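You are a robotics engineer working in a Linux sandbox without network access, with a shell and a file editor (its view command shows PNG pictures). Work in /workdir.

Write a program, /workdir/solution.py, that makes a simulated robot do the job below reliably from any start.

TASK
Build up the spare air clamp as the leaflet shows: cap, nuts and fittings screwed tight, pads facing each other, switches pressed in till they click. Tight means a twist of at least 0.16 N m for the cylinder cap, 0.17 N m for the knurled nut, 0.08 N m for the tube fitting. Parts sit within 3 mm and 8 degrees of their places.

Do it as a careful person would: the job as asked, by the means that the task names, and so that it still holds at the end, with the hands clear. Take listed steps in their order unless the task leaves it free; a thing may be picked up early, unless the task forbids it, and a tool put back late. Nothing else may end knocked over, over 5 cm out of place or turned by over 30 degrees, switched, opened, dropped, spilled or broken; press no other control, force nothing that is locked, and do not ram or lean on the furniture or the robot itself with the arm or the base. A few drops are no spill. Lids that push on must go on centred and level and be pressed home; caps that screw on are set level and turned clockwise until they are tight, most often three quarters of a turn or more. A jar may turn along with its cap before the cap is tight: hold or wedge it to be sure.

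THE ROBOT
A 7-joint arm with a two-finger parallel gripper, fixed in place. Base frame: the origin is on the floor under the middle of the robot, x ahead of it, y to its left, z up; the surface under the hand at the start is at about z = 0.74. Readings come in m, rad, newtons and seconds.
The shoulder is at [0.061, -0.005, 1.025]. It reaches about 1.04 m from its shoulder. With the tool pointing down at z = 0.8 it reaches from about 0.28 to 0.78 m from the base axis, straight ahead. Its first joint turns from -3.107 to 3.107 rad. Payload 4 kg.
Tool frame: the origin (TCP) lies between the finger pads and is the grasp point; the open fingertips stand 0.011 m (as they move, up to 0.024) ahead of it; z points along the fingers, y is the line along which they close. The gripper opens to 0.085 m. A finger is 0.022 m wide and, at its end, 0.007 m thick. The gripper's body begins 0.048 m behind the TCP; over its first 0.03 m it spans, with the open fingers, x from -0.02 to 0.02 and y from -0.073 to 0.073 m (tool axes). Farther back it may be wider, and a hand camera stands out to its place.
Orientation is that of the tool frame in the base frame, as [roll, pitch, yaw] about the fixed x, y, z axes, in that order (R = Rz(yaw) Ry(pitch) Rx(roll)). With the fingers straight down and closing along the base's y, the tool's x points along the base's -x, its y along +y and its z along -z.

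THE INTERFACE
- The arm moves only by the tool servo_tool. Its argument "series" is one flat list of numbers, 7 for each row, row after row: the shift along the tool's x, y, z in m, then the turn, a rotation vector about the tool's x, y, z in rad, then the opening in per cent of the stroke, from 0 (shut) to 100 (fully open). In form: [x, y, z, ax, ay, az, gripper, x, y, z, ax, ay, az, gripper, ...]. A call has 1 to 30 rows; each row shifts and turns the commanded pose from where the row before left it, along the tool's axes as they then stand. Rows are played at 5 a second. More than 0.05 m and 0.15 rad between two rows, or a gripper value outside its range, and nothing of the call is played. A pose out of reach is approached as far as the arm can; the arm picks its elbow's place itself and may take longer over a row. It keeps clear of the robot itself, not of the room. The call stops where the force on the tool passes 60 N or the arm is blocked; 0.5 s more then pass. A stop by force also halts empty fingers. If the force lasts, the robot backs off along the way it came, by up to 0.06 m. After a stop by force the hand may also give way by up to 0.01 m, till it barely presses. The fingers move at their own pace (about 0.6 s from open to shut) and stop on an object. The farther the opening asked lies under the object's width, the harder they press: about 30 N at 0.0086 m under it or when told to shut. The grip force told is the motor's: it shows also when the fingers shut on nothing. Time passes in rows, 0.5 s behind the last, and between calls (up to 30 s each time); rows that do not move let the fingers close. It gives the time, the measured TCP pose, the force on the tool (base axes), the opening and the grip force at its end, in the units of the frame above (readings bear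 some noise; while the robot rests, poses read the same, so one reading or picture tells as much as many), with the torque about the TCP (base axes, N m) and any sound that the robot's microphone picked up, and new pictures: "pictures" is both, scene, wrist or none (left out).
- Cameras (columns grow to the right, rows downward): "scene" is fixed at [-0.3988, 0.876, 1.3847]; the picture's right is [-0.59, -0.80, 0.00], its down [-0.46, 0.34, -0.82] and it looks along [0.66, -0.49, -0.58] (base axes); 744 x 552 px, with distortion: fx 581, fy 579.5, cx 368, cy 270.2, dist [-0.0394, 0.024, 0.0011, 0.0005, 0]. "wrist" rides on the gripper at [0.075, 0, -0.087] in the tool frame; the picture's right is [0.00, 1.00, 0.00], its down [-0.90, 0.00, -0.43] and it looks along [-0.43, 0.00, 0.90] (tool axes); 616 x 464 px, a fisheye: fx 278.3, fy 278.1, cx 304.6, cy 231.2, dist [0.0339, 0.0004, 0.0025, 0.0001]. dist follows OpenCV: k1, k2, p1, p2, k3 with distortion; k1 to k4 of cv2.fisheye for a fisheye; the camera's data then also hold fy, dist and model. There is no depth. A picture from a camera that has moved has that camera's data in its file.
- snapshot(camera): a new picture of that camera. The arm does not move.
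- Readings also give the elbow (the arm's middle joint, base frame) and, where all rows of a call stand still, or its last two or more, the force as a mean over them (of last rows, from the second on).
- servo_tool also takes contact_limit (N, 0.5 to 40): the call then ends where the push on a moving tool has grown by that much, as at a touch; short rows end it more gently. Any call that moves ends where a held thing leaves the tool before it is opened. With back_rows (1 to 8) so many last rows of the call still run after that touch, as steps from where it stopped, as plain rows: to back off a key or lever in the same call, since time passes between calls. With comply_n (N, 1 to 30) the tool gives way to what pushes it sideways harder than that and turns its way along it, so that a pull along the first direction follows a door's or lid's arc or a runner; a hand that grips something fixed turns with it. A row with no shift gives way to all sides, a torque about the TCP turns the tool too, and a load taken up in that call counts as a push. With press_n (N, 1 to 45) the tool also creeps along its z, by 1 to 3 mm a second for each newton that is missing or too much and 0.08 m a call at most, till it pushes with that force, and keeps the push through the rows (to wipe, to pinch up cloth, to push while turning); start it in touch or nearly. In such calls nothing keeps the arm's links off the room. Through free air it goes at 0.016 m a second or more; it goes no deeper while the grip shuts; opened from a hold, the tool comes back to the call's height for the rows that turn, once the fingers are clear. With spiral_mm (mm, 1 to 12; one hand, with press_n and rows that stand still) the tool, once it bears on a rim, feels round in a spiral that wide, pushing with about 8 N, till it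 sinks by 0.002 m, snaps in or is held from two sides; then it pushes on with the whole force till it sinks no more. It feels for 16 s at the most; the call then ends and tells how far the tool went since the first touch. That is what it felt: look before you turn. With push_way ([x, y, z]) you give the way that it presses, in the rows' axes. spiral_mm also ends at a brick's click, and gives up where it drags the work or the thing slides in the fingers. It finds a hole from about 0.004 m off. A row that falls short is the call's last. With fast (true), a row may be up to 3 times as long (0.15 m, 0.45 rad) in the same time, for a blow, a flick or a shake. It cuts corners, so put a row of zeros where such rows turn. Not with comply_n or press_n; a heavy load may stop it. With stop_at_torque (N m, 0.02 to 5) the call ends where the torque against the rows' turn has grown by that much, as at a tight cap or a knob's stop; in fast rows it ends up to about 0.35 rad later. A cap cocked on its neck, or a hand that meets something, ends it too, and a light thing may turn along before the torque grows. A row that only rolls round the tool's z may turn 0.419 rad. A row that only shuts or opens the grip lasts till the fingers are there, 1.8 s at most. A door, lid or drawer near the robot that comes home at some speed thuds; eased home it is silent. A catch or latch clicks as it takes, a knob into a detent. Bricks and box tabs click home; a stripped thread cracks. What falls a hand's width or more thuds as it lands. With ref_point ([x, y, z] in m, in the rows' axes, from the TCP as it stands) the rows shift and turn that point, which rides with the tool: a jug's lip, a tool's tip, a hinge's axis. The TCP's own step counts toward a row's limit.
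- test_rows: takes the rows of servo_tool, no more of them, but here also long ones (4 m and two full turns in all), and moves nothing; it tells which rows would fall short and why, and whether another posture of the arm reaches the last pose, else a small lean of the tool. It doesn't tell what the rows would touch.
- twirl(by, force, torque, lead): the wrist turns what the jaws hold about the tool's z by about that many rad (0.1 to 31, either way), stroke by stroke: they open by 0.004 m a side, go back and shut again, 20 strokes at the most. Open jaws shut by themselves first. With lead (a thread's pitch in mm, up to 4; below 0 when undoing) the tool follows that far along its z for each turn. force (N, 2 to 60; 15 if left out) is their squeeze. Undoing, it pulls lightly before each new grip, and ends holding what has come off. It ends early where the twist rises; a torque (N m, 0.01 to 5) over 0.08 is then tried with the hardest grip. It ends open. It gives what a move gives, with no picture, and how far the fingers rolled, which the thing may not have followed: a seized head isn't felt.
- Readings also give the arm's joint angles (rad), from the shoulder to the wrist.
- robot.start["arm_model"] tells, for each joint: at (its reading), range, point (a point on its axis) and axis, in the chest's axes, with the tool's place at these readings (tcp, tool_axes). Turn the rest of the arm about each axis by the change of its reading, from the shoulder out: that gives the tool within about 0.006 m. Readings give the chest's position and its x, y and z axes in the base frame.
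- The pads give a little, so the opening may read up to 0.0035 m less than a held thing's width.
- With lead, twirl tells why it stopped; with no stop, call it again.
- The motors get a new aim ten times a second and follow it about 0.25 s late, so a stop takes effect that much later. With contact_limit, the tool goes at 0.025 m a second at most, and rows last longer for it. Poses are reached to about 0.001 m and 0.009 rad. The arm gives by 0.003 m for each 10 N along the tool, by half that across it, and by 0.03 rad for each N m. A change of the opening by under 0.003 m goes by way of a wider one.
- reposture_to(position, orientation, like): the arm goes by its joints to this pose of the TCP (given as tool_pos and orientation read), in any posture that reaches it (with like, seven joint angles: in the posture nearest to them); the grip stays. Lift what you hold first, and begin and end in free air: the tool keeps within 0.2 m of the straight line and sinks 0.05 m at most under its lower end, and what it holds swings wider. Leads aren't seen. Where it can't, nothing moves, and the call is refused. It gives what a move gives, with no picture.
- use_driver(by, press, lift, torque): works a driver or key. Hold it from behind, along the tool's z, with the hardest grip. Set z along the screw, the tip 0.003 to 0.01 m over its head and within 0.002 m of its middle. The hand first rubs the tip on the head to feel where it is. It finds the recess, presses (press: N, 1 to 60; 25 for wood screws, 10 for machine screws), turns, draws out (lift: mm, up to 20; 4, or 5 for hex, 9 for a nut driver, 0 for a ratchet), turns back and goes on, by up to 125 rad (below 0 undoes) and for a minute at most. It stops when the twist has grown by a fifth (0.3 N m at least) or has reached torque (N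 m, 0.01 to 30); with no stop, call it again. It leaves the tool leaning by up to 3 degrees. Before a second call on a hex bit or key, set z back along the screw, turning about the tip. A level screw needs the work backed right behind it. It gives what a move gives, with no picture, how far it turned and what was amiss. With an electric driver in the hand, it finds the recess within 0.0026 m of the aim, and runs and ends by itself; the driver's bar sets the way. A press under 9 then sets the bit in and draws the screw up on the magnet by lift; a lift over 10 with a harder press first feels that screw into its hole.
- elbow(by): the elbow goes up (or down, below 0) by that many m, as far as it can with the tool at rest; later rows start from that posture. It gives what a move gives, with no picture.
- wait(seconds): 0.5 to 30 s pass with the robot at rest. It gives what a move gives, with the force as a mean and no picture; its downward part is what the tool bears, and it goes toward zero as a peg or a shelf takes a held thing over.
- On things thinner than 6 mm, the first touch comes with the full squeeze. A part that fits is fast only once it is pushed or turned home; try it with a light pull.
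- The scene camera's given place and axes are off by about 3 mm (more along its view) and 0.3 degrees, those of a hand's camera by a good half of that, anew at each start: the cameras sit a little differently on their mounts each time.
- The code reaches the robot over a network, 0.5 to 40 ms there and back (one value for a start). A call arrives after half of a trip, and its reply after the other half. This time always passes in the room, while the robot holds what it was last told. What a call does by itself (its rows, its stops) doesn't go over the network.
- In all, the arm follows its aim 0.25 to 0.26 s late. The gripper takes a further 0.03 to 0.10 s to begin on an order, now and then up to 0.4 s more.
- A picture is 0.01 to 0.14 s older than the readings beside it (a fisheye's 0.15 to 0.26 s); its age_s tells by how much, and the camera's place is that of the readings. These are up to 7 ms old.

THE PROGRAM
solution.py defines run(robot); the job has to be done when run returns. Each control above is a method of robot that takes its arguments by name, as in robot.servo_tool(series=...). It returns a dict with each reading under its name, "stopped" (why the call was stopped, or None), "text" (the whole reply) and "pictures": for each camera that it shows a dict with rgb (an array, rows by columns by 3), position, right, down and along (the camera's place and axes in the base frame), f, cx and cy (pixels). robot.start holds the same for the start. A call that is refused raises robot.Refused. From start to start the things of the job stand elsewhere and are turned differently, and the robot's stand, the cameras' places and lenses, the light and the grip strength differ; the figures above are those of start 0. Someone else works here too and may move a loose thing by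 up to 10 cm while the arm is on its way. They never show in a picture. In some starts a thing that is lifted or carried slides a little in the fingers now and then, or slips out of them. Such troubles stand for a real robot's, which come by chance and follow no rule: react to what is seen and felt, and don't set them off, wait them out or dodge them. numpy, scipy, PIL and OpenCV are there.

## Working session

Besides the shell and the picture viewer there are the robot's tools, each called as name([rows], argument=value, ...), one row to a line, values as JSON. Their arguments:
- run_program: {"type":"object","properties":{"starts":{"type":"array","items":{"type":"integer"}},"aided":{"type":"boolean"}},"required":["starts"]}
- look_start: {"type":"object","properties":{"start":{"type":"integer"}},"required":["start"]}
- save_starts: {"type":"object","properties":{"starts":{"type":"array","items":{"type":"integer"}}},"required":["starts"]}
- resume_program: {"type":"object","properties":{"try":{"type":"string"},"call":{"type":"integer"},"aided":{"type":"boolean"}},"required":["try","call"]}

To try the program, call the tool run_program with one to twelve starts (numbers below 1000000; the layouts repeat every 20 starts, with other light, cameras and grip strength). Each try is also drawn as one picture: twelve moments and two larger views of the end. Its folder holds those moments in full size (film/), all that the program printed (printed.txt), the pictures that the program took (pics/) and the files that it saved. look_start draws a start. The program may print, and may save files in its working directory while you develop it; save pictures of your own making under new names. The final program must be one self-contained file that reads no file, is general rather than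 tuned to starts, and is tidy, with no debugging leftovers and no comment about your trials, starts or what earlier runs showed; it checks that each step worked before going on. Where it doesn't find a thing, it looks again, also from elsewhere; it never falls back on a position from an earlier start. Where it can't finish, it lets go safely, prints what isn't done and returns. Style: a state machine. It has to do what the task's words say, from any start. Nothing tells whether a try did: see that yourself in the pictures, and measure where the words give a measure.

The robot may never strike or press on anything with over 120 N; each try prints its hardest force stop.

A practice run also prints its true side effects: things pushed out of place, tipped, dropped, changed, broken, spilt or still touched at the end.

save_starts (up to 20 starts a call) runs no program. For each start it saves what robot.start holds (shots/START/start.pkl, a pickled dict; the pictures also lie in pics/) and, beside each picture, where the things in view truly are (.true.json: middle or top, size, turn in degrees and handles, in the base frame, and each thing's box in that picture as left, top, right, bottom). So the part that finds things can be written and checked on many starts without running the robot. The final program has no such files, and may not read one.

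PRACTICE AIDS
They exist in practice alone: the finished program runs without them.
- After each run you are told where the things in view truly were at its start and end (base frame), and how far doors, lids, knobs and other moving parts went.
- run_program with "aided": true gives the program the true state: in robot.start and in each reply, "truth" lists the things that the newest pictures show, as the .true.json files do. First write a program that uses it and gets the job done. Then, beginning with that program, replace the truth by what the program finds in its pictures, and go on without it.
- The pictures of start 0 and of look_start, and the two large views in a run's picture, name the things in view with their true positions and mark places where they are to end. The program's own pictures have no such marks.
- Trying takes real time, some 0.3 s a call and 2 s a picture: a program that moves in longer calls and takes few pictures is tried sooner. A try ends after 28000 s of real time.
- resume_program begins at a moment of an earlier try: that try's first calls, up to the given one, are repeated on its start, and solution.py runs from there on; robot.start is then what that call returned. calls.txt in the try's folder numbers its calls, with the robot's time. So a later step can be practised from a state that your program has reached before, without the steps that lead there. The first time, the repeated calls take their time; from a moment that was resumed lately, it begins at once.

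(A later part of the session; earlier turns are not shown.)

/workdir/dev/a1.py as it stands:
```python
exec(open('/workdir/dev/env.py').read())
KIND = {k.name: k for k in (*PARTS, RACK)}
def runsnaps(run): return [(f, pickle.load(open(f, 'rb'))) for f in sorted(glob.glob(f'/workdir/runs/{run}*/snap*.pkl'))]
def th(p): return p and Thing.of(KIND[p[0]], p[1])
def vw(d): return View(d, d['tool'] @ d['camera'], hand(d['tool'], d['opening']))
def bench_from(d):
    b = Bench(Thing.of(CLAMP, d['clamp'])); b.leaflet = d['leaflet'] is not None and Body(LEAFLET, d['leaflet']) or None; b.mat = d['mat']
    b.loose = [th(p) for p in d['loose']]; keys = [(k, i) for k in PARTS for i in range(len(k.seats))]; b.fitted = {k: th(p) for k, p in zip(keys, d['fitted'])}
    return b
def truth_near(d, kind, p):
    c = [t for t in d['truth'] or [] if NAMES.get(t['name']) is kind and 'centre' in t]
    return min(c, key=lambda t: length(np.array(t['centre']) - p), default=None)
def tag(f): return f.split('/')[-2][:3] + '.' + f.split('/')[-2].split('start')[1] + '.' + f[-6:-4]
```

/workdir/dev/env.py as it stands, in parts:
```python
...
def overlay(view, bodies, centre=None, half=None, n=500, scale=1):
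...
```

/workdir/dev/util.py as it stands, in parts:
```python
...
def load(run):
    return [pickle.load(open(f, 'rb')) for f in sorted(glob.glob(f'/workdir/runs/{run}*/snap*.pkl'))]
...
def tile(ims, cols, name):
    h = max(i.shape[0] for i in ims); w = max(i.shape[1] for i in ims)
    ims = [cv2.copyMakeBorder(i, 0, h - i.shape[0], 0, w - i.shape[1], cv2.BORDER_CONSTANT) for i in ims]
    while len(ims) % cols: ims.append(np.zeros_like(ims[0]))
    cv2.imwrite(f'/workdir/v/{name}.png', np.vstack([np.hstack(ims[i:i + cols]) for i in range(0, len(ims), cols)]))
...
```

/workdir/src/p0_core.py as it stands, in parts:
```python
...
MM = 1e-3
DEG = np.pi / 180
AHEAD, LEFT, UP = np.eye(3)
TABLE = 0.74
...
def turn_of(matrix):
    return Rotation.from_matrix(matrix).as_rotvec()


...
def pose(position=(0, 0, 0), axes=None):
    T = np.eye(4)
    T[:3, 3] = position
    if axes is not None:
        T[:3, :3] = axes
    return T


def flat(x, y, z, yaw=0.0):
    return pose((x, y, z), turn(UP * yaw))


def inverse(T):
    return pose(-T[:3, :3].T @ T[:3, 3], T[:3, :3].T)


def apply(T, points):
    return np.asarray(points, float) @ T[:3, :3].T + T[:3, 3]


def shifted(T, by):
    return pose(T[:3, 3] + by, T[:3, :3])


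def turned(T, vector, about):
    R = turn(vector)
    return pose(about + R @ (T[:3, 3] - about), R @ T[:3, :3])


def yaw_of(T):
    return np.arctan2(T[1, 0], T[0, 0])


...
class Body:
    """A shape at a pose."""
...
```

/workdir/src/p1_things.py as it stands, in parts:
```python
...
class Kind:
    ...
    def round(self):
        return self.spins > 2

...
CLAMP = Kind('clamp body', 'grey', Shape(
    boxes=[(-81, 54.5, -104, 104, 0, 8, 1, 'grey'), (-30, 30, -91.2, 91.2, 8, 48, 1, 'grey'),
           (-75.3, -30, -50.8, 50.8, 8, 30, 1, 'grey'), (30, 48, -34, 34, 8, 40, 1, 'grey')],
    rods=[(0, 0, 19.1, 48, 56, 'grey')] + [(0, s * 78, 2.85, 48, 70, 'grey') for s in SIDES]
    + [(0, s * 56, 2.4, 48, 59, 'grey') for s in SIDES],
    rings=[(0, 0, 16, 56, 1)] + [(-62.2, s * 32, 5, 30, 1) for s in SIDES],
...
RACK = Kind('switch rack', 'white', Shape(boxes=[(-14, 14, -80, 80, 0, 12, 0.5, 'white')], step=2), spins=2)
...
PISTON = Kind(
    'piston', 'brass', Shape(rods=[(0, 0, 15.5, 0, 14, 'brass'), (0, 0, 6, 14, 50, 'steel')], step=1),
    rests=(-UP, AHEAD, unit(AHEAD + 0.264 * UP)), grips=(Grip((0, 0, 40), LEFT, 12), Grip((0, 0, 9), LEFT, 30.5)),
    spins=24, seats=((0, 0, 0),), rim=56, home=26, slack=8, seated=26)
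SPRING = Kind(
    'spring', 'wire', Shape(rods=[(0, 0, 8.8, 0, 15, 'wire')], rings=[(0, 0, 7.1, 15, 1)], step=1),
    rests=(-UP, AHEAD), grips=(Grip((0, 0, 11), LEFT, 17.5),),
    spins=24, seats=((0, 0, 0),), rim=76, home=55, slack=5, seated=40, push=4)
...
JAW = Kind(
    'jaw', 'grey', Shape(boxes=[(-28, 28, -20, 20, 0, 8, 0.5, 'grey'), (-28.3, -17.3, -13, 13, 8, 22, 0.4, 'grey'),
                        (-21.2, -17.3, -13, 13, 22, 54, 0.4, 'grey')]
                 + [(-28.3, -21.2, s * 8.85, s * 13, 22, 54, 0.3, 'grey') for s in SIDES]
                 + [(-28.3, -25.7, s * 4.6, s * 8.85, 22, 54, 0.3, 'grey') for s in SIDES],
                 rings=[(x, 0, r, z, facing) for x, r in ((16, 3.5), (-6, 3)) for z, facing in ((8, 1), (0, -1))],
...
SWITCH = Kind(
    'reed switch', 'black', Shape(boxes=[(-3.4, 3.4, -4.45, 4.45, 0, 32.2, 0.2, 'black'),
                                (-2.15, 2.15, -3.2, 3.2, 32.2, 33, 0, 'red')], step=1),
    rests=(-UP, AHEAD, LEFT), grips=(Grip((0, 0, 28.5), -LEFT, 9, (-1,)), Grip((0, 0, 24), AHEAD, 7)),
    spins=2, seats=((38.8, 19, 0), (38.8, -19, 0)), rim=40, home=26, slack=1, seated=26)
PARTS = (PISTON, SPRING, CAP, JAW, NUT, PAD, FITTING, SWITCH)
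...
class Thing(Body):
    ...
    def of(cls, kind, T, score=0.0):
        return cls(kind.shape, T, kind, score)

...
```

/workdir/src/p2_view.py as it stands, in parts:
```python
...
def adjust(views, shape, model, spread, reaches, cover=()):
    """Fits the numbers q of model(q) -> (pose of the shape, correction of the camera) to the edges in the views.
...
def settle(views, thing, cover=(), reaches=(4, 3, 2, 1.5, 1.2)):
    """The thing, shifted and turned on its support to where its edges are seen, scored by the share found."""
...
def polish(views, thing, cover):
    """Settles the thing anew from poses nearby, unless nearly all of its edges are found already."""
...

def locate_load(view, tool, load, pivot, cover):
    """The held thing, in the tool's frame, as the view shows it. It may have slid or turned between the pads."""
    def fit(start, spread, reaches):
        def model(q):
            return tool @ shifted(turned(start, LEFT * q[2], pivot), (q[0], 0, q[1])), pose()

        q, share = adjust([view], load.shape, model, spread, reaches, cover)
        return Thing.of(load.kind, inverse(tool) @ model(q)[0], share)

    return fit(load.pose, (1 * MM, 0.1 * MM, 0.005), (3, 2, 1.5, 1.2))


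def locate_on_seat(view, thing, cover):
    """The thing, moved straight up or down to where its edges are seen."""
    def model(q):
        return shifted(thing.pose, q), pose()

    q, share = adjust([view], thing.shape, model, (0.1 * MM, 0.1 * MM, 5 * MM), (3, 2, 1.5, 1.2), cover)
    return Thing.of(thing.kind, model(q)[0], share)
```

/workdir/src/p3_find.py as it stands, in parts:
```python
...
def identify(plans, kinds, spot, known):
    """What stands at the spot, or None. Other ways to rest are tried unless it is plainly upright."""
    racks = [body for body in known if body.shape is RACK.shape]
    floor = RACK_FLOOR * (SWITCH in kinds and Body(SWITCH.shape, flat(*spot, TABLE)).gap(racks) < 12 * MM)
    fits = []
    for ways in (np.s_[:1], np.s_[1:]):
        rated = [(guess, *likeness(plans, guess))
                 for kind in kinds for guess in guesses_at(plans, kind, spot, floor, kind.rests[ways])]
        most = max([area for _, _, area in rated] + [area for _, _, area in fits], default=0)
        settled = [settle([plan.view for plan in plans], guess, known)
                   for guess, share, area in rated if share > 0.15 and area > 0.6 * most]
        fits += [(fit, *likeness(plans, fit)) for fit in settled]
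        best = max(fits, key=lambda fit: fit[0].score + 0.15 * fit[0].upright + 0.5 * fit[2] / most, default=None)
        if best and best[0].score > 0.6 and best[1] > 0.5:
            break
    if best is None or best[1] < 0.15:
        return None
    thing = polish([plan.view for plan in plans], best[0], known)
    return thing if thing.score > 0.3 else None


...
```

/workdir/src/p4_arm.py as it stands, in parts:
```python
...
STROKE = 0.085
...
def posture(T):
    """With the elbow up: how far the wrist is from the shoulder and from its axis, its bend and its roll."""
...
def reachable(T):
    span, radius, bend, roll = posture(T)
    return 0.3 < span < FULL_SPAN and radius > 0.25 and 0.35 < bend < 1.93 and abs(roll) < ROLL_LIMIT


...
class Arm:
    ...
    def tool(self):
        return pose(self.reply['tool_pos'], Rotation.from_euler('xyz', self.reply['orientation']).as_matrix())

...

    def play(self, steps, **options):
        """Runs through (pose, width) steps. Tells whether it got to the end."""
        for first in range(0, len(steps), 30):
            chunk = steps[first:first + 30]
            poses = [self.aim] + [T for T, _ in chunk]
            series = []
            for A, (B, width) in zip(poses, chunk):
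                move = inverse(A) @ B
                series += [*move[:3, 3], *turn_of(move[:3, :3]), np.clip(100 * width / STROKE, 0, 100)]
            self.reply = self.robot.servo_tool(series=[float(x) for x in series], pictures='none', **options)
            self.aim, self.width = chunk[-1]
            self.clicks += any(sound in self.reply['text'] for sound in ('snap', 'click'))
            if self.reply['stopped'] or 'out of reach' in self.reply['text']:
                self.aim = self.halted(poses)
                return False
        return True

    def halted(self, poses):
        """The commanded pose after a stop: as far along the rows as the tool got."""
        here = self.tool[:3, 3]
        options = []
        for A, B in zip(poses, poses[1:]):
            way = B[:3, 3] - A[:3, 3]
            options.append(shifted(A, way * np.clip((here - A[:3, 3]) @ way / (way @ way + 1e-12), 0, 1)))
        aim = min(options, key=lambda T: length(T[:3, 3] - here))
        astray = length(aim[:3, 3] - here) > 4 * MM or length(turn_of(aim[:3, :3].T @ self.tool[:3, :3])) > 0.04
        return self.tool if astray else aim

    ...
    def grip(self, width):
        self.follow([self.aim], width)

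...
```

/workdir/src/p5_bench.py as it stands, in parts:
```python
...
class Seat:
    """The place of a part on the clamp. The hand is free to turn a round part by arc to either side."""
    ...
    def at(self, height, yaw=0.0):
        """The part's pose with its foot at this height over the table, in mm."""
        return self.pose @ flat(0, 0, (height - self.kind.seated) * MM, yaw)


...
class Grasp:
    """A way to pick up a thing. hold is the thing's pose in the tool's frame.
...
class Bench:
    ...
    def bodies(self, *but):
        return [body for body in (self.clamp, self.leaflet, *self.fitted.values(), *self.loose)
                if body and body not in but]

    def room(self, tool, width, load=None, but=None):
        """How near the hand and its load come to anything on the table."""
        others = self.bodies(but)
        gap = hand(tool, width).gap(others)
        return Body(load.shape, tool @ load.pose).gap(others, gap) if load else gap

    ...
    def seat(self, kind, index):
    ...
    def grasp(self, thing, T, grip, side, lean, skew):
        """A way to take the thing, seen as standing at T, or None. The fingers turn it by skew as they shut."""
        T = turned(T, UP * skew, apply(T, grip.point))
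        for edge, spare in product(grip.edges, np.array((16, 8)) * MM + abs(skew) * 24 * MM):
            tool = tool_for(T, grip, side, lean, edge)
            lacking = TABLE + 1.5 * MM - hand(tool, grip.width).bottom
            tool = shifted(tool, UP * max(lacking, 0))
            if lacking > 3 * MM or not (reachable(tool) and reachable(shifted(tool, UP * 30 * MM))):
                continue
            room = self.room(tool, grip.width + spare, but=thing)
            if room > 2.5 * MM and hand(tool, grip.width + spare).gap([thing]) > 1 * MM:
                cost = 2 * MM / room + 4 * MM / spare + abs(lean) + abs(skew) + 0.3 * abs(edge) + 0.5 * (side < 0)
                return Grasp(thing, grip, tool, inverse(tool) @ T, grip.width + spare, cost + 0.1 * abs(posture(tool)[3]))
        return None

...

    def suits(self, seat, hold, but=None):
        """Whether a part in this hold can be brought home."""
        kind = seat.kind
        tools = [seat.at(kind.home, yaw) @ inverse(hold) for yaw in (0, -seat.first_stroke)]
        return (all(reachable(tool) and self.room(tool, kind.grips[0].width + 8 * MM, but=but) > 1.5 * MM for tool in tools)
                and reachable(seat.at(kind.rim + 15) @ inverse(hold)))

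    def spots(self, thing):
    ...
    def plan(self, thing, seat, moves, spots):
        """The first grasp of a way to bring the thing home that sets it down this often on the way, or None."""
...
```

```bash
cd /workdir && grep -v '^$' runs/020_start0/printed.txt | awk '/^SCREW knurled/{c++} c==1' | head -60 | sed 's/foot\[[^]]*\]//' | cut -c1-110;  grep -v '^$' runs/020_start0/printed.txt | awk '/^SCREW cyl/{c++} c==1' | head -24 | sed 's/foot\[[^]]*\]//' | cut -c1-110; grep -v '^$' runs/020_start0/printed.txt | awk '/^SCREW tube/{c++} c==1' | head -30 | sed 's/foot\[[^]]*\]//' | cut -c1-110
```

```text
SCREW knurled nut t382
    t384 n5 p[-0.1 78.  89.3]  e[ 0.5 -0.2  4.3] F[-2.7, -3.0, 5.7] Tz0.04 o23.8/29.3 
    t387 n9 p[-0.7 76.9 91.2]  e[ 0.3 -1.3  1.7] F[-0.8, -3.5, 0.6] Tz0.0 o23.8/29.3 
    t391 n8 p[-0.7 76.7 89.4]  e[ 0.4 -1.4  0.1] F[-1.8, -4.2, 1.1] Tz-0.04 o23.9/29.9 
    t394 n8 p[-0.6 76.7 90.3]  e[ 0.5 -1.4  1.1] F[-1.8, -3.9, 1.4] Tz0.04 o23.3/30.0 
    t398 n8 p[-0.7 77.  89.7]  e[ 0.2 -1.2  0.7] F[-0.7, -4.1, 1.5] Tz-0.02 o23.3/29.8 
    t402 n8 p[-0.8 76.4 88.7]  e[ 0.6 -1.7 -0.2] F[-2.0, -5.1, 0.8] Tz0.01 o23.7/29.7 
    t405 n8 p[-0.6 76.7 88.6]  e[ 0.5 -1.4 -0.1] F[-1.2, -3.7, 1.4] Tz0.03 o24.1/29.7 
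    t408 n8 p[-0.6 77.1 88.3]  e[ 0.2 -1.1 -0.3] F[-1.4, -2.0, -0.5] Tz-0.05 o24.1/29.7 
    t412 n8 p[-1.  76.  89.4]  e[ 0.7 -2.1  1. ] F[-1.3, -6.1, 2.1] Tz0.0 o24.1/30.4 
    t415 n8 p[-0.6 76.8 88.6]  e[ 0.4 -1.3  0.3] F[-0.3, -2.3, 0.2] Tz0.0 o23.8/29.6 
    t418 n8 p[-1.1 75.9 87.8]  e[ 0.7 -2.3 -0.3] F[0.4, -5.7, 2.3] Tz0.04 o23.3/29.9 
    t422 n8 p[-1.  76.2 87. ]  e[ 0.6 -2.  -1. ] F[-1.3, -3.9, -0.6] Tz0.02 o23.7/29.5 
    t426 n8 p[-0.6 76.5 86.9]  e[ 0.6 -1.5 -0.9] F[-4.1, -3.0, 1.3] Tz0.03 o23.7/29.8 
    t429 n8 p[-0.2 77.5 86.5]  e[ 0.2 -0.5 -1.2] F[-1.8, 1.2, -0.5] Tz-0.06 o23.8/29.2 
    t433 n8 p[-0.7 76.7 86.4]  e[ 0.4 -1.4 -1.1] F[-1.5, -2.3, -0.7] Tz-0.03 o23.8/29.5 
    t435 n8 p[-0.7 76.9 86.4]  e[ 0.3 -1.3 -1. ] F[0.6, -3.9, 2.7] Tz-0.01 o23.5/29.3 
    t439 n8 p[-0.7 76.9 86.2]  e[ 0.3 -1.3 -1. ] F[-0.4, -3.7, 1.0] Tz0.0 o23.2/30.4 
    t442 n8 p[-0.9 76.2 85.3]  e[ 0.6 -1.9 -1.7] F[-1.4, -6.8, 2.8] Tz0.0 o23.2/30.0 
    t446 n8 p[-0.8 76.5 85.6]  e[ 0.5 -1.6 -1.3] F[-1.8, -3.9, 1.3] Tz-0.01 o23.5/30.4 
    t449 n8 p[-0.9 76.2 84.9]  e[ 0.6 -1.9 -1.8] F[-2.2, -5.7, 1.0] Tz-0.01 o24.2/29.6 
    t453 n8 p[-0.8 76.4 84.9]  e[ 0.5 -1.7 -1.7] F[-0.5, -3.2, -0.2] Tz-0.01 o24.2/29.5 
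    t456 n8 p[-0.7 76.7 85.2]  e[ 0.4 -1.4 -1.2] F[-1.4, -3.7, 2.0] Tz-0.03 o23.6/29.6 
    t459 n8 p[-0.6 76.4 84.7]  e[ 0.7 -1.6 -1.6] F[0.6, -4.0, 2.1] Tz-0.02 o23.4/29.7 
    t463 n8 p[-1.2 75.7 83.9]  e[ 0.7 -2.5 -2.2] F[-0.5, -5.8, 1.2] Tz0.0 o23.4/29.7 
    t466 n8 p[-0.8 76.7 83.4]  e[ 0.3 -1.5 -2.6] F[-1.2, -3.2, 0.6] Tz0.03 o23.6/29.9 
    t470 n8 p[-1.1 75.6 83.9]  e[ 0.9 -2.5 -1.9] F[0.3, -4.5, 2.0] Tz0.01 o23.6/29.5 
    t474 n8 p[-0.4 77.  83.3]  e[ 0.4 -1.  -2.4] F[-3.0, -3.3, 1.0] Tz-0.01 o24.1/29.9 
    t477 n8 p[-0.9 76.1 82.8]  e[ 0.7 -2.  -2.7] F[-1.5, -7.3, 1.6] Tz0.05 o24.1/29.6 
    t481 n8 p[-0.7 76.9 82.6]  e[ 0.3 -1.3 -2.8] F[0.2, -1.7, 0.0] Tz0.0 o23.6/29.9 
    t484 n8 p[-1.  76.2 81.6]  e[ 0.5 -2.  -3.6] F[1.0, -3.1, -0.8] Tz0.02 o22.9/29.8 
    t487 n8 p[-1.1 76.3 82.8]  e[ 0.4 -2.  -2.3] F[-1.7, -6.1, 3.3] Tz0.05 o23.7/29.5 
    t490 n8 p[-0.8 76.5 81.8]  e[ 0.5 -1.6 -3.1] F[-2.3, -5.7, 0.3] Tz0.03 o23.7/29.5 
    t494 n8 p[-0.9 76.4 82.3]  e[ 0.5 -1.8 -2.5] F[-0.4, -5.3, 1.6] Tz0.01 o24.2/29.6 
    t498 n8 p[-1.1 76.2 80.9]  e[ 0.5 -2.1 -3.7] F[-2.8, -5.0, 0.3] Tz0.01 o24.2/29.9 
    t501 n8 p[-1.  75.7 81.6]  e[ 0.9 -2.4 -2.8] F[-2.0, -6.0, 2.0] Tz0.03 o23.3/30.3 
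    t505 n8 p[-0.8 76.7 80.5]  e[ 0.4 -1.5 -3.8] F[-1.5, -4.3, -0.6] Tz-0.01 o23.2/29.3 
    t508 n8 p[-0.8 76.7 80. ]  e[ 0.4 -1.5 -4.1] F[-2.3, -5.4, 2.7] Tz0.0 o23.2/30.3 
    t512 n8 p[-0.9 76.4 80. ]  e[ 0.5 -1.8 -4. ] F[0.3, -3.7, 1.6] Tz0.02 o23.5/29.6 
    t515 n7 p[-0.2 76.8 80.2]  e[ 0.7 -1.  -3.7] F[-0.9, -1.3, 3.0] Tz0.04 o23.5/29.8 
    t516 n1 p[-0.4 76.9 80.2]  e[ 0.5 -1.1 -3.7] F[-0.3, -4.3, 2.2] Tz0.02 o23.5/29.9 
    t517 n1 p[-0.5 76.9 80.2]  e[ 0.4 -1.1 -3.7] F[-2.4, -5.7, 3.0] Tz0.02 o23.5/29.7 
    t520 n6 p[ 0.4 76.2 80.4]  e[ 1.6 -1.  -3.4] F[1.2, -2.9, 2.0] Tz0.0 o23.5/29.8 
    t520 n1 p[ 0.1 76.1 80.3]  e[ 1.4 -1.3 -3.5] F[0.1, -4.2, 2.8] Tz0.03 o23.5/29.9 
    t521 n1 p[-0.1 76.  80.3]  e[ 1.3 -1.5 -3.5] F[-0.8, -4.3, 2.6] Tz0.06 o23.5/30.2 
    t522 n1 p[-0.3 76.1 80.2]  e[ 1.1 -1.6 -3.5] F[-0.6, -4.9, 3.2] Tz0.1 o23.5/29.7 
    t523 n1 p[-0.6 77.2 80.1]  e[ 0.1 -1.  -3.6] F[-1.0, -3.3, 2.2] Tz0.1 o23.1/29.1 
    t525 n6 p[ 0.7 76.4 80. ]  e[ 1.6 -0.7 -3.7] F[1.5, 2.8, -0.3] Tz0.2 o23.7/29.8 
    t526 n1 p[-0.  77.2 80.1]  e[ 0.5 -0.6 -3.6] F[-0.3, -1.1, 0.2] Tz0.12 o24.0/29.4 
    t527 n1 p[-0.2 77.4 80. ]  e[ 0.3 -0.6 -3.7] F[0.1, 0.7, 1.6] Tz0.06 o23.7/29.3 
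    t528 n1 p[-0.3 76.9 80.1]  e[ 0.5 -1.  -3.6] F[-1.7, -2.0, -0.1] Tz0.14 o22.9/30.0 
    t528 n1 p[-0.3 77.6 80. ]  e[ 0.1 -0.5 -3.7] F[-2.8, -2.5, -0.6] Tz0.26 o23.9/29.4 
    t532 n6 p[ 0.4 76.4 80.1]  e[ 1.4 -0.9 -3.6] F[-1.1, -5.7, 1.7] Tz0.13 o23.2/30.0 
    t532 n1 p[ 0.  77.4 80.1]  e[ 0.4 -0.4 -3.6] F[-0.6, -3.1, 1.3] Tz0.29 o23.6/30.3 
RELEASE knurled nut t532
    t533 n1 p[ 0.  77.4 80.1]  e[ 0.4 -0.4 -3.6] F[-1.1, -3.2, 2.0] Tz0.21 o23.6/29.3 
    t534 n1 p[ 0.9 77.6 79.4]  e[ 0.9  0.4 -4.3] F[1.0, 0.9, 0.6] Tz0.01 o31.5/0.0 
    t536 n7 p[ -0.6  77.8 154.2] e[-0.3 -0.6 -4.5] F[-0.3, -0.5, 0.2] Tz0.01 o31.5/0.1 
CHECK knurled nut t536
    snap 27
SCREW cylinder cap t180
    t181 n5 p[-1.4  0.1 78.8]  e[ 0.  -0.8  2.9] F[1.3, -1.3, 5.1] Tz0.01 o45.6/29.6 
    t190 n23 p[ 0.5  1.1 75.4]  e[-0.4  1.1 -1.4] F[-1.8, 1.1, -0.5] Tz-0.03 o44.9/29.4 
    t200 n26 p[-0.4 -0.5 74.5]  e[ 0.1 -0.6 -1.2] F[-1.5, -2.2, 1.0] Tz0.04 o45.9/28.8 
    t210 n26 p[ 0.4  0.8 72.9]  e[-0.3  0.8 -1.6] F[0.3, -0.1, 0.3] Tz0.03 o45.5/29.2 
    t218 n20 p[-0.6 -0.4 71.7]  e[-0.1 -0.7 -2.2] F[-3.9, -5.6, 0.4] Tz0.0 o44.8/28.8 
    t219 n1 p[-0.6 -0.3 71.6]  e[-0.2 -0.7 -2.3] F[-1.2, -6.8, -1.1] Tz0.04 o44.8/29.9 
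    t220 n1 p[-0.7 -0.3 71.6]  e[-0.3 -0.7 -2.3] F[-3.1, -5.2, 0.3] Tz0.04 o44.8/29.0 
    t220 n1 p[-0.6 -0.2 71.6]  e[-0.3 -0.6 -2.2] F[-2.3, -5.7, 0.2] Tz0.05 o44.8/28.9 
    t221 n1 p[-0.6 -0.1 71.5]  e[-0.4 -0.5 -2.3] F[-3.5, -6.3, 0.3] Tz0.05 o44.8/28.5 
    t222 n1 p[-0.6 -0.1 71.5]  e[-0.4 -0.5 -2.2] F[-1.5, -2.7, 0.4] Tz0.08 o44.8/29.4 
    t223 n1 p[-0.6  0.  71.5]  e[-0.4 -0.4 -2.2] F[-1.8, -4.9, 0.6] Tz0.23 o44.4/29.2 
    t223 n1 p[-0.5  0.1 71.4]  e[-0.4 -0.3 -2.3] F[-0.2, -4.0, 0.2] Tz0.23 o44.4/29.3 
RELEASE cylinder cap t223
    t224 n1 p[-0.5  0.1 71.4]  e[-0.4 -0.3 -2.3] F[-0.3, -4.0, 0.4] Tz0.28 o44.4/29.1 
    t226 n1 p[ 0.   0.3 72. ]  e[-0.2  0.2 -1.7] F[0.2, -0.3, 0.0] Tz0.02 o52.7/0.1 
    t228 n7 p[  0.4   0.  146.5] e[ 0.3  0.3 -2.2] F[0.5, -0.6, 0.0] Tz0.03 o52.7/0.1 
CHECK cylinder cap t228
    snap 16
  SEAT cylinder cap at[-0.  0. 48.] yaw 0.0 score 0.81
CHOOSE jaw t229
APPROACH jaw t229
    t232 n11 p[-22.6 257.  129.1] e[-0.4 -0.1 -3. ] F[0.0, 0.5, 1.5] Tz0.01 o42.2/0.0 
    snap 17
SCREW tube fitting t822
    t823 n5 p[-61.4  31.4  61.5]  e[ 1.7 -1.3  1.1] F[1.4, -2.3, 5.1] Tz0.03 o16.7/29.9 
    t828 n12 p[-62.7  32.5  61.7]  e[-0.7  0.   0.3] F[-4.2, -2.6, 2.4] Tz0.0 o16.7/29.6 
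    t833 n12 p[-62.5  32.1  60.7]  e[-0.3 -0.1 -0.4] F[-3.1, 1.2, -0.1] Tz-0.01 o16.7/29.9 
    t837 n12 p[-62.5  32.4  59.4]  e[-0.5  0.1 -1.5] F[-4.2, -0.3, 0.2] Tz0.05 o16.7/29.7 
    t842 n12 p[-61.8  31.4  59.6]  e[ 0.7 -0.2 -1. ] F[-3.5, 0.5, 0.5] Tz-0.01 o16.7/29.8 
    t846 n12 p[-63.   32.5  59.2]  e[-0.9 -0.2 -1.2] F[-3.8, -0.2, 0.4] Tz-0.01 o16.7/30.0 
    t850 n12 p[-62.3  32.3  58.5]  e[-0.3  0.1 -1.6] F[-3.0, 0.1, 0.4] Tz-0.02 o16.7/29.6 
    t854 n12 p[-62.9  32.7  58.7]  e[-1.   0.  -1.1] F[-4.8, -1.8, 2.8] Tz0.01 o16.7/30.0 
    t858 n12 p[-61.6  31.4  57.3]  e[ 0.8  0.  -2.3] F[-2.9, -0.6, 0.5] Tz-0.01 o16.7/29.9 
    t863 n12 p[-63.1  32.8  57.5]  e[-1.2 -0.1 -1.8] F[-4.5, 1.0, 0.3] Tz0.02 o16.7/29.7 
    t868 n12 p[-62.3  31.9  57.5]  e[ 0.  -0.2 -1.5] F[-3.6, -4.5, 2.7] Tz-0.04 o16.7/30.1 
    t871 n9 p[-62.8  31.5  56.4]  e[-0.1 -0.8 -2.6] F[-2.6, 0.9, 0.0] Tz0.03 o16.7/29.3 
    t872 n1 p[-62.7  31.7  56.4]  e[-0.2 -0.6 -2.5] F[-4.2, -2.2, -0.1] Tz0.0 o16.7/30.0 
    t873 n1 p[-62.7  31.9  56.3]  e[-0.3 -0.5 -2.6] F[-3.5, -1.4, -0.9] Tz-0.04 o16.7/29.7 
    t874 n1 p[-62.8  31.9  56.3]  e[-0.4 -0.5 -2.6] F[-3.5, -0.8, 1.1] Tz-0.02 o16.7/29.6 
    t874 n1 p[-62.8  32.1  56.3]  e[-0.5 -0.4 -2.6] F[-3.8, -0.6, 0.7] Tz0.02 o16.7/30.2 
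    t875 n1 p[-62.9  32.3  56.2]  e[-0.7 -0.3 -2.6] F[-5.6, -1.3, 0.8] Tz0.02 o16.7/30.3 
    t876 n1 p[-62.6  32.1  56.2]  e[-0.4 -0.2 -2.6] F[-4.1, -1.7, 0.2] Tz0.05 o16.7/30.2 
    t880 n7 p[-62.9  31.3  56.3]  e[ 0.  -1.  -2.5] F[-3.6, -0.7, -0.5] Tz0.11 o16.7/29.6 
    t880 n1 p[-63.2  31.2  56.2]  e[-0.2 -1.3 -2.6] F[-2.9, -0.4, 0.0] Tz0.24 o16.7/29.9 
    t881 n1 p[-62.6  31.7  56.2]  e[-0.1 -0.5 -2.6] F[-3.2, -0.9, -0.7] Tz0.06 o16.7/29.9 
    t882 n1 p[-62.3  31.9  56.2]  e[ 0.  -0.2 -2.6] F[-4.1, 1.8, -1.0] Tz0.19 o16.7/29.4 
RELEASE tube fitting t882
    t883 n1 p[-62.3  31.9  56.3]  e[ 0.  -0.2 -2.5] F[-4.4, 1.2, 0.8] Tz0.19 o16.7/30.1 
    t884 n1 p[-62.2  31.8  56.3]  e[ 0.1 -0.2 -2.5] F[0.0, 0.6, -0.1] Tz0.0 o24.2/0.0 
    t886 n7 p[-60.2  30.  132. ] e[ 2.8  0.  -1.8] F[0.1, 0.4, -0.7] Tz0.0 o24.2/0.0 
CHECK tube fitting t886
    snap 39
  SEAT tube fitting at[-62.2  32.   23.7] yaw 0.0 score 0.70
```

```bash
cd /workdir && cat > dev/t14.py <<'E'
exec(open('/workdir/dev/a1.py').read())
S=runsnaps('020_start6')
f,d=S[67]
print(d['state'], d['load'][0])
for t in d['truth']: print({k:v for k,v in t.items() if k!='box'})
E
python3 dev/t14.py | cut -c1-330 | head -14
```

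```text
ALIGN grip pad
{'name': 'brass piston', 'centre': [0.49, 0.33, 0.791], 'size': [0.031, 0.031, 0.05], 'yaw': 116.0, 'tilt': 0, 'foot_top_z': [0.766, 0.816]}
{'name': 'piston spring', 'centre': [0.491, 0.331, 0.787], 'size': [0.018, 0.018, 0.015], 'yaw': 172.0, 'tilt': 0, 'foot_top_z': [0.78, 0.795]}
{'name': 'clamp jaw', 'centre': [0.446, 0.374, 0.815], 'size': [0.056, 0.04, 0.054], 'yaw': 136.0, 'tilt': 0, 'foot_top_z': [0.788, 0.842]}
{'name': 'grip pad', 'centre': [0.514, 0.305, 0.877], 'size': [0.012, 0.04, 0.038], 'yaw': -45.0, 'tilt': 3, 'foot_top_z': [0.857, 0.896]}
{'name': 'clamp jaw', 'centre': [0.534, 0.287, 0.815], 'size': [0.056, 0.04, 0.054], 'yaw': -46.0, 'tilt': 0, 'foot_top_z': [0.788, 0.842]}
{'name': 'grip pad', 'centre': [0.466, 0.355, 0.829], 'size': [0.012, 0.04, 0.038], 'yaw': 135.0, 'tilt': 1, 'foot_top_z': [0.81, 0.848]}
{'name': 'cylinder cap', 'centre': [0.49, 0.33, 0.795], 'size': [0.046, 0.046, 0.014], 'yaw': 18.0, 'tilt': 0, 'foot_top_z': [0.788, 0.802]}
{'name': 'knurled nut', 'centre': [0.545, 0.275, 0.803], 'size': [0.024, 0.024, 0.014], 'yaw': 40.0, 'tilt': 0, 'foot_top_z': [0.796, 0.81]}
{'name': 'tube fitting', 'centre': [0.241, 0.485, 0.755], 'size': [0.017, 0.017, 0.03], 'yaw': 77.0, 'tilt': 0, 'foot_top_z': [0.74, 0.77]}
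{'name': 'reed switch', 'centre': [0.441, 0.153, 0.759], 'size': [0.009, 0.007, 0.033], 'yaw': -45.0, 'tilt': 0, 'foot_top_z': [0.743, 0.776]}
{'name': 'knurled nut', 'centre': [0.435, 0.385, 0.803], 'size': [0.024, 0.024, 0.014], 'yaw': 59.0, 'tilt': 0, 'foot_top_z': [0.796, 0.81]}
{'name': 'tube fitting', 'centre': [0.546, 0.171, 0.748], 'size': [0.017, 0.017, 0.03], 'yaw': 9.0, 'tilt': 90, 'foot_top_z': [0.738, 0.758]}
{'name': 'reed switch', 'centre': [0.469, 0.125, 0.759], 'size': [0.009, 0.007, 0.033], 'yaw': -45.0, 'tilt': 0, 'foot_top_z': [0.743, 0.776]}
```

```bash
cd /workdir
cat > dev/t14.py <<'E'
exec(open('/workdir/dev/a1.py').read())
# spring seat check: positives and negatives; in-hand fits with slide hypothesis
for f,d in runsnaps('020'):
    if d['state']=='CHECK' and d['todo'][0][0] in ('piston','spring'):
        b=bench_from(d); v=vw(d)
        T=b.clamp.pose@flat(0,0,0.040)
        pis=Thing.of(PISTON,b.clamp.pose@flat(0,0,0.026))
        cover=[Body(CLAMP.shape,shifted(b.clamp.pose,-UP*0.002)),pis]
        q,s=adjust([v],SPRING.shape,lambda q:(shifted(T,q),pose()),(0.7*MM,0.7*MM,0.3*MM),(3,2,1.5,1.2),cover)
        print(tag(f),d['todo'][0][0],q*1000,round(s,2))
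ims=[]
for f,d in runsnaps('020'):
    if d['state']=='CHECK' and d['todo'][0][0] in ('piston','spring'):
        ims.append(overlay(vw(d),[],apply(d['clamp'],(0,0,0.055)),0.028,230))
tile(ims,4,'a')
E
python3 dev/t14.py
```

```text
020.0.08 piston [-0.6   0.09  0.01] 0.32
020.0.13 spring [-0.06  0.05  0.01] 0.86
020.19.08 piston [ 0.37 -0.09 -0.02] 0.25
020.19.11 spring [-0.73 -0.54  0.07] 0.91
020.6.28 piston [ 0.28 -0.42 -0.  ] 0.25
020.6.31 spring [ 0.53  0.86 -0.07] 0.79
020.9.08 piston [-0.42  0.54 -0.02] 0.32
020.9.11 spring [-0.33  0.15 -0.01] 0.71
```

View /workdir/v/a.png

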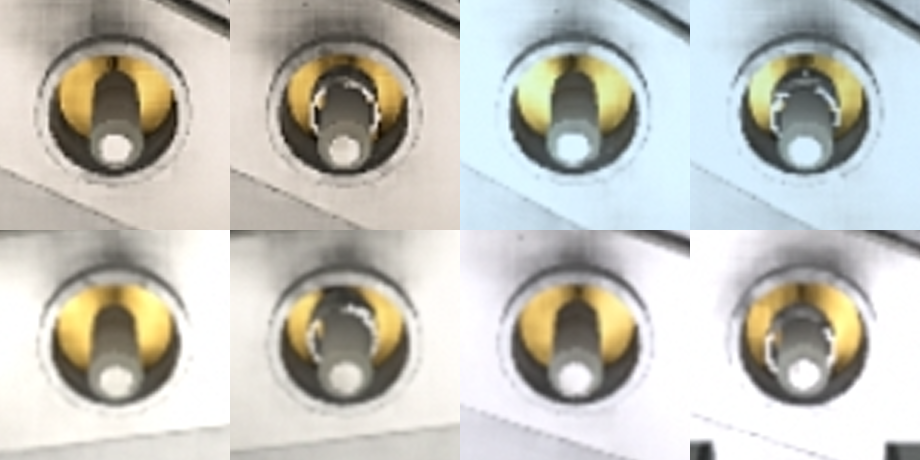

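```bash
cd /workdir && python3 - <<'E'
import re
def sub(f, a, b):
    s=open(f).read(); assert s.count(a)==1, (f, a[:50], s.count(a)); open(f,'w').write(s.replace(a,b))
f='src/p2_view.py'
s=open(f).read(); i=s.index('def locate_load'); 
open(f,'w').write(s[:i]+'''def locate_load(view, tool, load, pivot, cover):
    """The held thing, in the tool's frame, as the view shows it. It may have slid or turned between the pads."""
    def fit(start, spread):
        def model(q):
            return tool @ shifted(turned(start, LEFT * q[2], pivot), (q[0], 0, q[1])), pose()

        q, share = adjust([view], load.shape, model, spread, (3, 2, 1.5, 1.2), cover)
        return Thing.of(load.kind, inverse(tool) @ model(q)[0], share)

    down = -tool[2, :3] * (1, 0, 1)
    firm = fit(load.pose, (1 * MM, 0.1 * MM, 0.005))
    slid = max((fit(shifted(turned(load.pose, LEFT * pitch * DEG, pivot), down * drop * MM), (0.15 * MM, 2 * MM, 0.05))
                for drop, pitch in product((1, 4, 7), (-7, 0, 7))), key=lambda found: found.score)
    if slid.score > max(firm.score + 0.12, 0.3):
        return slid
    return firm if firm.score > 0.15 else load


def locate_on_seat(view, thing, cover):
    """The thing, moved mainly up or down to where its edges are seen."""
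    def model(q):
        return shifted(thing.pose, q), pose()

    spread = np.array((0.7, 0.7, 0.3) if thing.kind is SPRING else (0.1, 0.1, 5)) * MM
    q, share = adjust([view], thing.shape, model, spread, (3, 2, 1.5, 1.2), cover)
    return Thing.of(thing.kind, model(q)[0], share)


''')
E
cat > dev/t15.py <<'E'
exec(open('/workdir/dev/a1.py').read())
def fits(view, tool, load, pivot, cover):
    def fit(start, spread):
        def model(q):
            return tool @ shifted(turned(start, LEFT * q[2], pivot), (q[0], 0, q[1])), pose()
        q, share = adjust([view], load.shape, model, spread, (3, 2, 1.5, 1.2), cover)
        return Thing.of(load.kind, inverse(tool) @ model(q)[0], share)
    down = -tool[2, :3] * (1, 0, 1)
    firm = fit(load.pose, (1 * MM, 0.1 * MM, 0.005))
    slid = max((fit(shifted(turned(load.pose, LEFT * pitch * DEG, pivot), down * drop * MM), (0.15 * MM, 2 * MM, 0.05))
                for drop, pitch in product((1, 4, 7), (-7, 0, 7))), key=lambda found: found.score)
    return firm, slid
for f,d in runsnaps(sys.argv[1]):
    if d['load'] and d['truth']:
        b=bench_from(d); v=vw(d); L=th(d['load']); piv=apply(L.pose,d['point'])
        W=Thing.of(L.kind,d['tool']@L.pose); t=truth_near(d,L.kind,W.middle)
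        if not t: continue
        e=(np.array(t['centre'])-W.middle)@d['tool'][:3,:3]*1000
        t0=time.time(); r=fits(v,d['tool'],L,piv,b.bodies())
        o=''
        for x in r:
            sh=(x.middle-L.middle)*1000; o+=f" | {sh[0]:5.1f} {sh[2]:5.1f} p{turn_of((x.pose@inverse(L.pose))[:3,:3])[1]/DEG:5.1f} s{x.score:.2f}"
        if len(sys.argv)<3 or r[1].score>r[0].score+0.05 or abs(e[2])>1.3 or abs(t['tilt']-np.arccos(W.pose[2,2])/DEG)>2.5:
          print(tag(f),L.kind.name[-6:].ljust(6),f"true {e[0]:5.1f} {e[2]:5.1f} t{t['tilt']-np.arccos(W.pose[2,2])/DEG:3.0f}",o)
E
python3 dev/t15.py 020 x
```

```text
020.0.12 spring true  -0.7   0.2 t -0  |   0.4   0.0 p  0.0 s0.58 |   0.1   1.0 p  1.1 s0.65
020.0.26 ed nut true  -0.2  -0.3 t  1  |  -0.3   0.0 p  0.0 s0.64 |   0.1  -0.3 p  3.6 s0.70
020.0.29 ed nut true   0.0  -0.5 t  1  |  -0.5  -0.0 p  0.0 s0.53 |   0.2  -0.6 p  2.5 s0.71
020.0.44 switch true   0.0  -0.2 t  2  |  -0.2  -0.0 p -0.0 s0.31 |   1.2   0.5 p  5.8 s0.44
020.0.47 switch true  -0.1   0.5 t -0  |   0.1   0.0 p -0.0 s0.39 |  -0.5   0.0 p -2.3 s0.49
020.19.10 spring true  -0.7   0.5 t -0  |   0.4   0.0 p  0.0 s0.48 |   0.1   0.9 p  1.4 s0.69
020.19.27 ed nut true  -0.1   0.3 t  1  |   0.2   0.0 p  0.0 s0.68 |   0.1   0.2 p  1.4 s0.75
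020.19.30 ip pad true   0.3  -0.2 t -0  |   0.0   0.0 p -0.1 s0.62 |  -0.0  -0.2 p -1.2 s0.72
020.19.42 switch true   1.6  -0.1 t  1  |   0.0   0.0 p -0.0 s0.00 |  -0.5   4.1 p -1.9 s0.47
020.19.43 switch true   1.3  -0.0 t -0  |  -0.0   0.0 p -0.0 s0.00 |  -0.5   4.2 p -2.0 s0.49
020.19.44 switch true   1.1   0.4 t -0  |   0.0  -0.0 p -0.0 s0.00 |  -0.5   4.2 p -2.0 s0.47
020.19.45 switch true   1.4   0.1 t -0  |  -0.0   0.0 p -0.0 s0.00 |  -0.5   4.2 p -2.0 s0.47
020.19.46 switch true   1.4  -0.0 t -0  |   0.0   0.0 p -0.0 s0.00 |  -0.6   4.1 p -2.1 s0.46
020.19.47 switch true   1.2   0.2 t -0  |  -0.0   0.0 p -0.0 s0.00 |   1.5   0.6 p  7.3 s0.48
020.19.48 switch true   1.4  -0.6 t -0  |  -0.0  -0.0 p -0.0 s0.00 |  -0.6   4.2 p -2.1 s0.49
020.19.49 switch true   1.8  -0.3 t -0  |  -0.0   0.0 p -0.0 s0.00 |   1.5   0.5 p  7.1 s0.52
020.19.50 switch true   1.0  -0.4 t -0  |   0.0  -0.0 p -0.0 s0.00 |   1.6   0.5 p  7.4 s0.49
020.6.27 piston true  -0.1   0.0 t -0  |   0.3  -0.0 p  0.0 s0.52 |  -0.4   1.9 p -1.3 s0.58
020.6.49 ed nut true  -0.4   0.2 t -0  |   0.0   0.0 p  0.0 s0.53 |   0.2  -0.3 p  2.8 s0.71
020.6.55 ip pad true   0.3   0.4 t -0  |   0.3   0.0 p -0.0 s0.52 |  -0.1   0.1 p -1.4 s0.61
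020.6.67 ip pad true  -0.4   2.7 t  3  |  -0.5  -0.0 p  0.0 s0.49 |  -0.4   2.1 p -3.7 s0.66
020.6.81 itting true   0.8   0.6 t  1  |  -0.4  -0.0 p  0.0 s0.42 |   0.4   0.0 p -7.3 s0.55
020.6.86 switch true   0.2  -0.8 t  1  |  -0.7  -0.0 p  0.0 s0.39 |  -0.7   0.3 p -3.1 s0.47
020.6.89 switch true  -0.6  -0.2 t -0  |  -0.2  -0.0 p -0.0 s0.31 |  -0.8   0.0 p -3.9 s0.45
020.9.10 spring true  -0.1  -0.5 t -0  |   0.1  -0.0 p -0.0 s0.36 |  -0.3   3.9 p  5.9 s0.52
020.9.27 ed nut true   0.3  -0.2 t  2  |  -0.3  -0.0 p  0.0 s0.59 |   0.1  -0.5 p  4.0 s0.66
020.9.30 ip pad true  -0.2  -0.3 t -0  |  -0.3  -0.0 p  0.0 s0.59 |  -0.0   0.4 p -1.3 s0.65
020.9.33 ip pad true  -0.6   0.2 t -0  |  -0.8  -0.0 p -0.1 s0.51 |  -0.2  -0.5 p -1.4 s0.57
020.9.39 itting true   0.6   0.0 t -0  |  -0.2   0.0 p  0.0 s0.69 |  -0.2   0.4 p  1.4 s0.75
020.9.42 switch true  -0.8  -0.1 t  1  |  -0.2  -0.0 p  0.0 s0.19 |  -1.8   3.5 p -7.4 s0.29
020.9.45 switch true  -0.4   0.3 t  0  |  -0.3  -0.0 p -0.0 s0.45 |   1.1   0.1 p  5.7 s0.66
020.9.46 switch true   0.7  -0.1 t  1  |  -0.5  -0.0 p -0.0 s0.42 |   1.6   0.6 p  7.7 s0.54
020.9.48 switch true   0.5  -0.4 t  0  |   0.2   0.0 p  0.0 s0.42 |   0.5   0.5 p  2.3 s0.62
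020.9.51 switch true   0.6  -0.5 t  1  |  -0.2  -0.0 p -0.0 s0.36 |   2.3   0.3 p 10.6 s0.52
020.9.54 switch true   0.5  -0.7 t  0  |   0.0   0.0 p -0.0 s0.35 |   0.9   0.5 p  4.0 s0.47
020.9.57 switch true   0.0  -0.4 t  0  |  -0.3  -0.0 p  0.0 s0.56 |   0.5   0.1 p  2.3 s0.65
```

```bash
cd /workdir && cat > dev/ed.py <<'E'
def sub(f, a, b):
    f='/workdir/src/'+f; s=open(f).read(); assert s.count(a)==1, (f, a[:60], s.count(a)); open(f,'w').write(s.replace(a,b))
def cut(f, a, b, new):
    """replace from the start of a up to (not including) b"""
    f='/workdir/src/'+f; s=open(f).read(); assert s.count(a)==1, (f, a[:60], s.count(a)); i=s.index(a); j=s.index(b,i+1) if b else len(s); open(f,'w').write(s[:i]+new+s[j:])
E
python3 - <<'E'
exec(open('/workdir/dev/ed.py').read())
cut('p2_view.py','def locate_load','def locate_on_seat','''def locate_load(view, tool, load, cover):
    """The held thing, in the tool's frame, shifted along the pads to where its edges are seen."""
    def model(q):
        return tool @ shifted(load.pose, AHEAD * q[0]), pose()

    q, share = adjust([view], load.shape, model, (1 * MM,), (3, 2, 1.5, 1.2), cover)
    return Thing.of(load.kind, inverse(tool) @ model(q)[0], share) if share > 0.15 else load


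''')
# switch in the rack
sub('p3_find.py','''    thing = polish([plan.view for plan in plans], best[0], known)
''','''    thing = best[0]
    if floor and thing.upright:
        thing = settle(views, Thing.of(SWITCH, flat(*thing.pose[:3, 3], yaw_of(racks[0].pose))), known)
    thing = polish(views, thing, known)
''')
sub('p3_find.py','''        settled = [settle([plan.view for plan in plans], guess, known)
                   for guess, share, area in rated if share > 0.15 and area > 0.6 * most]
''','''        settled = [settle(views, guess, known) for guess, share, area in rated if share > 0.15 and area > 0.6 * most]
''')
sub('p3_find.py','''    racks = [body for body in known if body.shape is RACK.shape]
''','''    views = [plan.view for plan in plans]
    racks = [body for body in known if body.shape is RACK.shape]
''')
cut('p4_arm.py','    def play(','    def halted','''    def play(self, steps, **options):
        """Runs through (pose, width) steps, in shifts of whole tenths of a mm. Tells whether it got to the end."""
        for first in range(0, len(steps), 30):
            poses, series = [self.aim], []
            for T, self.width in steps[first:first + 30]:
                move = inverse(poses[-1]) @ T
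                shift = np.round(move[:3, 3], 4)
                poses.append(poses[-1] @ pose(shift, move[:3, :3]))
                series += [*shift, *turn_of(move[:3, :3]), np.clip(100 * self.width / STROKE, 0, 100)]
            self.reply = self.robot.servo_tool(series=[float(x) for x in series], pictures='none', **options)
            self.aim = pose(poses[-1][:3, 3], T[:3, :3])
            self.clicks += any(sound in self.reply['text'] for sound in ('snap', 'click'))
            if self.reply['stopped'] or 'out of reach' in self.reply['text']:
                self.aim = self.halted(poses)
                return False
        return True

''')
sub('p4_arm.py',"poses.append(poses[-1] @ pose(shift, move[:3, :3]))","poses.append(pose(apply(poses[-1], shift), T[:3, :3]))")
sub('p4_arm.py',"self.aim = pose(poses[-1][:3, 3], T[:3, :3])","self.aim = poses[-1]")
sub('p5_bench.py','''    def suits(self, seat, hold, but=None):
        """Whether a part in this hold can be brought home."""
        kind = seat.kind
        tools = [seat.at(kind.home, yaw) @ inverse(hold) for yaw in (0, -seat.first_stroke)]
        return (all(reachable(tool) and self.room(tool, kind.grips[0].width + 8 * MM, but=but) > 1.5 * MM for tool in tools)
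                and reachable(seat.at(kind.rim + 15) @ inverse(hold)))
''','''    def suits(self, seat, hold, but):
        """Whether a part in this hold can be brought home."""
        kind = seat.kind
        width = kind.grips[0].width + 8 * MM
        tools = [seat.at(kind.home, yaw) @ inverse(hold) for yaw in (0, -seat.first_stroke)]
        return (all(reachable(tool) and self.room(tool, width, but=but) > 1.5 * MM for tool in tools)
                and reachable(seat.at(kind.rim + 15) @ inverse(hold)))

    def on_seat(self, view, seat, heights):
        """The part as the view shows it on the axis of its seat, at about one of these heights, or None."""
        cover = [Body(CLAMP.shape, shifted(self.clamp.pose, -UP * 2 * MM)), *self.fitted.values()]
        things = [Thing.of(seat.kind, seat.at(height)) for height in heights]
        if seat.kind is JAW:
            things = [settle([view], thing, cover) for thing in things]
        seen = max((locate_on_seat(view, thing, cover) for thing in things), key=lambda thing: thing.score)
        return seen if seen.score > 0.45 else None
''')
sub('p5_bench.py',"cost = 2 * MM / room + 4 * MM / spare + abs(lean) + abs(skew) + 0.3 * abs(edge) + 0.5 * (side < 0)\n                return Grasp(thing, grip, tool, inverse(tool) @ T, grip.width + spare, cost + 0.1 * abs(posture(tool)[3]))",
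"cost = (2 * MM / room + 4 * MM / spare + abs(lean) + 6 * abs(skew) + 0.3 * abs(edge) + 0.5 * (side < 0)\n                        + 0.1 * abs(posture(tool)[3]))\n                return Grasp(thing, grip, tool, inverse(tool) @ T, grip.width + spare, cost)")
E
cat > dev/t16.py <<'E'
exec(open('/workdir/dev/a1.py').read())
# seat check on full and on empty seats
import collections
R=collections.defaultdict(list)
keys=[(k,i) for k in PARTS for i in range(len(k.seats))]
for f,d in runsnaps(sys.argv[1]):
    if d['state']=='CHECK':
        b=bench_from(d); v=vw(d); k=KIND[d['todo'][0][0]]; n=keys.index((k,d['todo'][0][1]))
        def sc(seat,hs):
            cover = [Body(CLAMP.shape, shifted(b.clamp.pose, -UP * 2 * MM)), *b.fitted.values()]
            things = [Thing.of(seat.kind, seat.at(h)) for h in hs]
            if seat.kind is JAW: things = [settle([v], t, cover) for t in things]
            s=max((locate_on_seat(v, t, cover) for t in things), key=lambda t: t.score); return s.score,(s.pose[2,3]-TABLE)*1000
        R[k.name,'full'].append(sc(Seat(k,d['seat']),[k.seated]))
        R[k.name,'full multi'].append(sc(Seat(k,d['seat']),np.arange(k.seated,k.rim+2,4)))
        b.fitted[keys[n]]=Thing.of(k,d['seat'])
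        if n+1<len(keys):
            k2,i2=keys[n+1]; s=Seat(k2,b.clamp.pose@flat(k2.seats[i2][0]*MM,k2.seats[i2][1]*MM,k2.seated*MM,k2.seats[i2][2]*DEG))
            R[k2.name,'empty multi'].append(sc(s,np.arange(k2.seated,k2.rim+2,4)))
for k in sorted(R): print(k,' '.join(f'{s:.2f}@{z:.0f}' for s,z in R[k]))
E
python3 dev/t16.py 020
```

```text
('cylinder cap', 'empty multi') 0.25@50 0.26@62 0.21@48 0.24@52
('cylinder cap', 'full') 0.81@48 0.87@47 0.77@48 0.87@48
('cylinder cap', 'full multi') 0.81@48 0.87@47 0.77@48 0.87@48
('grip pad', 'empty multi') 0.00@70 0.42@77 0.28@89 0.41@79 0.00@70 0.35@76 0.00@70 0.38@73
('grip pad', 'full') 0.80@71 0.72@70 0.77@71 0.89@69 0.68@70 0.82@71 0.83@70 0.59@71
('grip pad', 'full multi') 0.81@71 0.72@70 0.77@71 0.89@69 0.68@70 0.82@71 0.83@70 0.59@71
('jaw', 'empty multi') 0.13@60 0.15@64 0.14@56 0.13@52 0.12@68 0.10@52 0.12@48 0.10@68
('jaw', 'full') 0.76@48 0.74@48 0.79@47 0.62@48 0.76@48 0.72@48 0.74@48 0.71@48
('jaw', 'full multi') 0.76@48 0.74@48 0.79@47 0.62@48 0.76@48 0.72@48 0.74@48 0.71@48
('knurled nut', 'empty multi') 0.00@56 0.00@56 0.22@55 0.00@56 0.00@56 0.04@64 0.00@56 0.00@56
('knurled nut', 'full') 0.72@56 0.68@57 0.91@55 0.71@55 0.64@56 0.75@55 0.88@55 0.73@56
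('knurled nut', 'full multi') 0.72@56 0.69@58 0.91@55 0.71@55 0.64@56 0.75@55 0.88@55 0.77@56
('piston', 'full') 0.65@27 0.66@26 0.89@25 0.63@26
('piston', 'full multi') 0.67@33 0.66@32 0.89@25 0.63@26
('reed switch', 'empty multi') 0.30@37 0.35@27 0.45@27 0.27@39 0.30@38 0.50@39 0.30@28
('reed switch', 'full') 0.67@27 0.63@25 0.66@27 0.68@27 0.82@24 0.82@25
('reed switch', 'full multi') 0.67@27 0.63@25 0.66@27 0.68@27 0.82@24 0.82@25
('spring', 'empty multi') 0.41@60 0.34@44 0.38@44 0.35@48
('spring', 'full') 0.88@40 0.89@40 0.79@40 0.62@40
('spring', 'full multi') 0.88@40 0.89@40 0.79@40 0.71@44
('tube fitting', 'empty multi') 0.19@21 0.14@24 0.24@21 0.11@23 0.19@29 0.11@21 0.64@29 0.16@25
('tube fitting', 'full') 0.70@24 0.76@23 0.68@22 0.64@22 0.62@22 0.68@23 0.75@23 0.65@23
('tube fitting', 'full multi') 0.71@24 0.76@23 0.68@22 0.67@23 0.62@22 0.68@23 0.75@23 0.65@23
```

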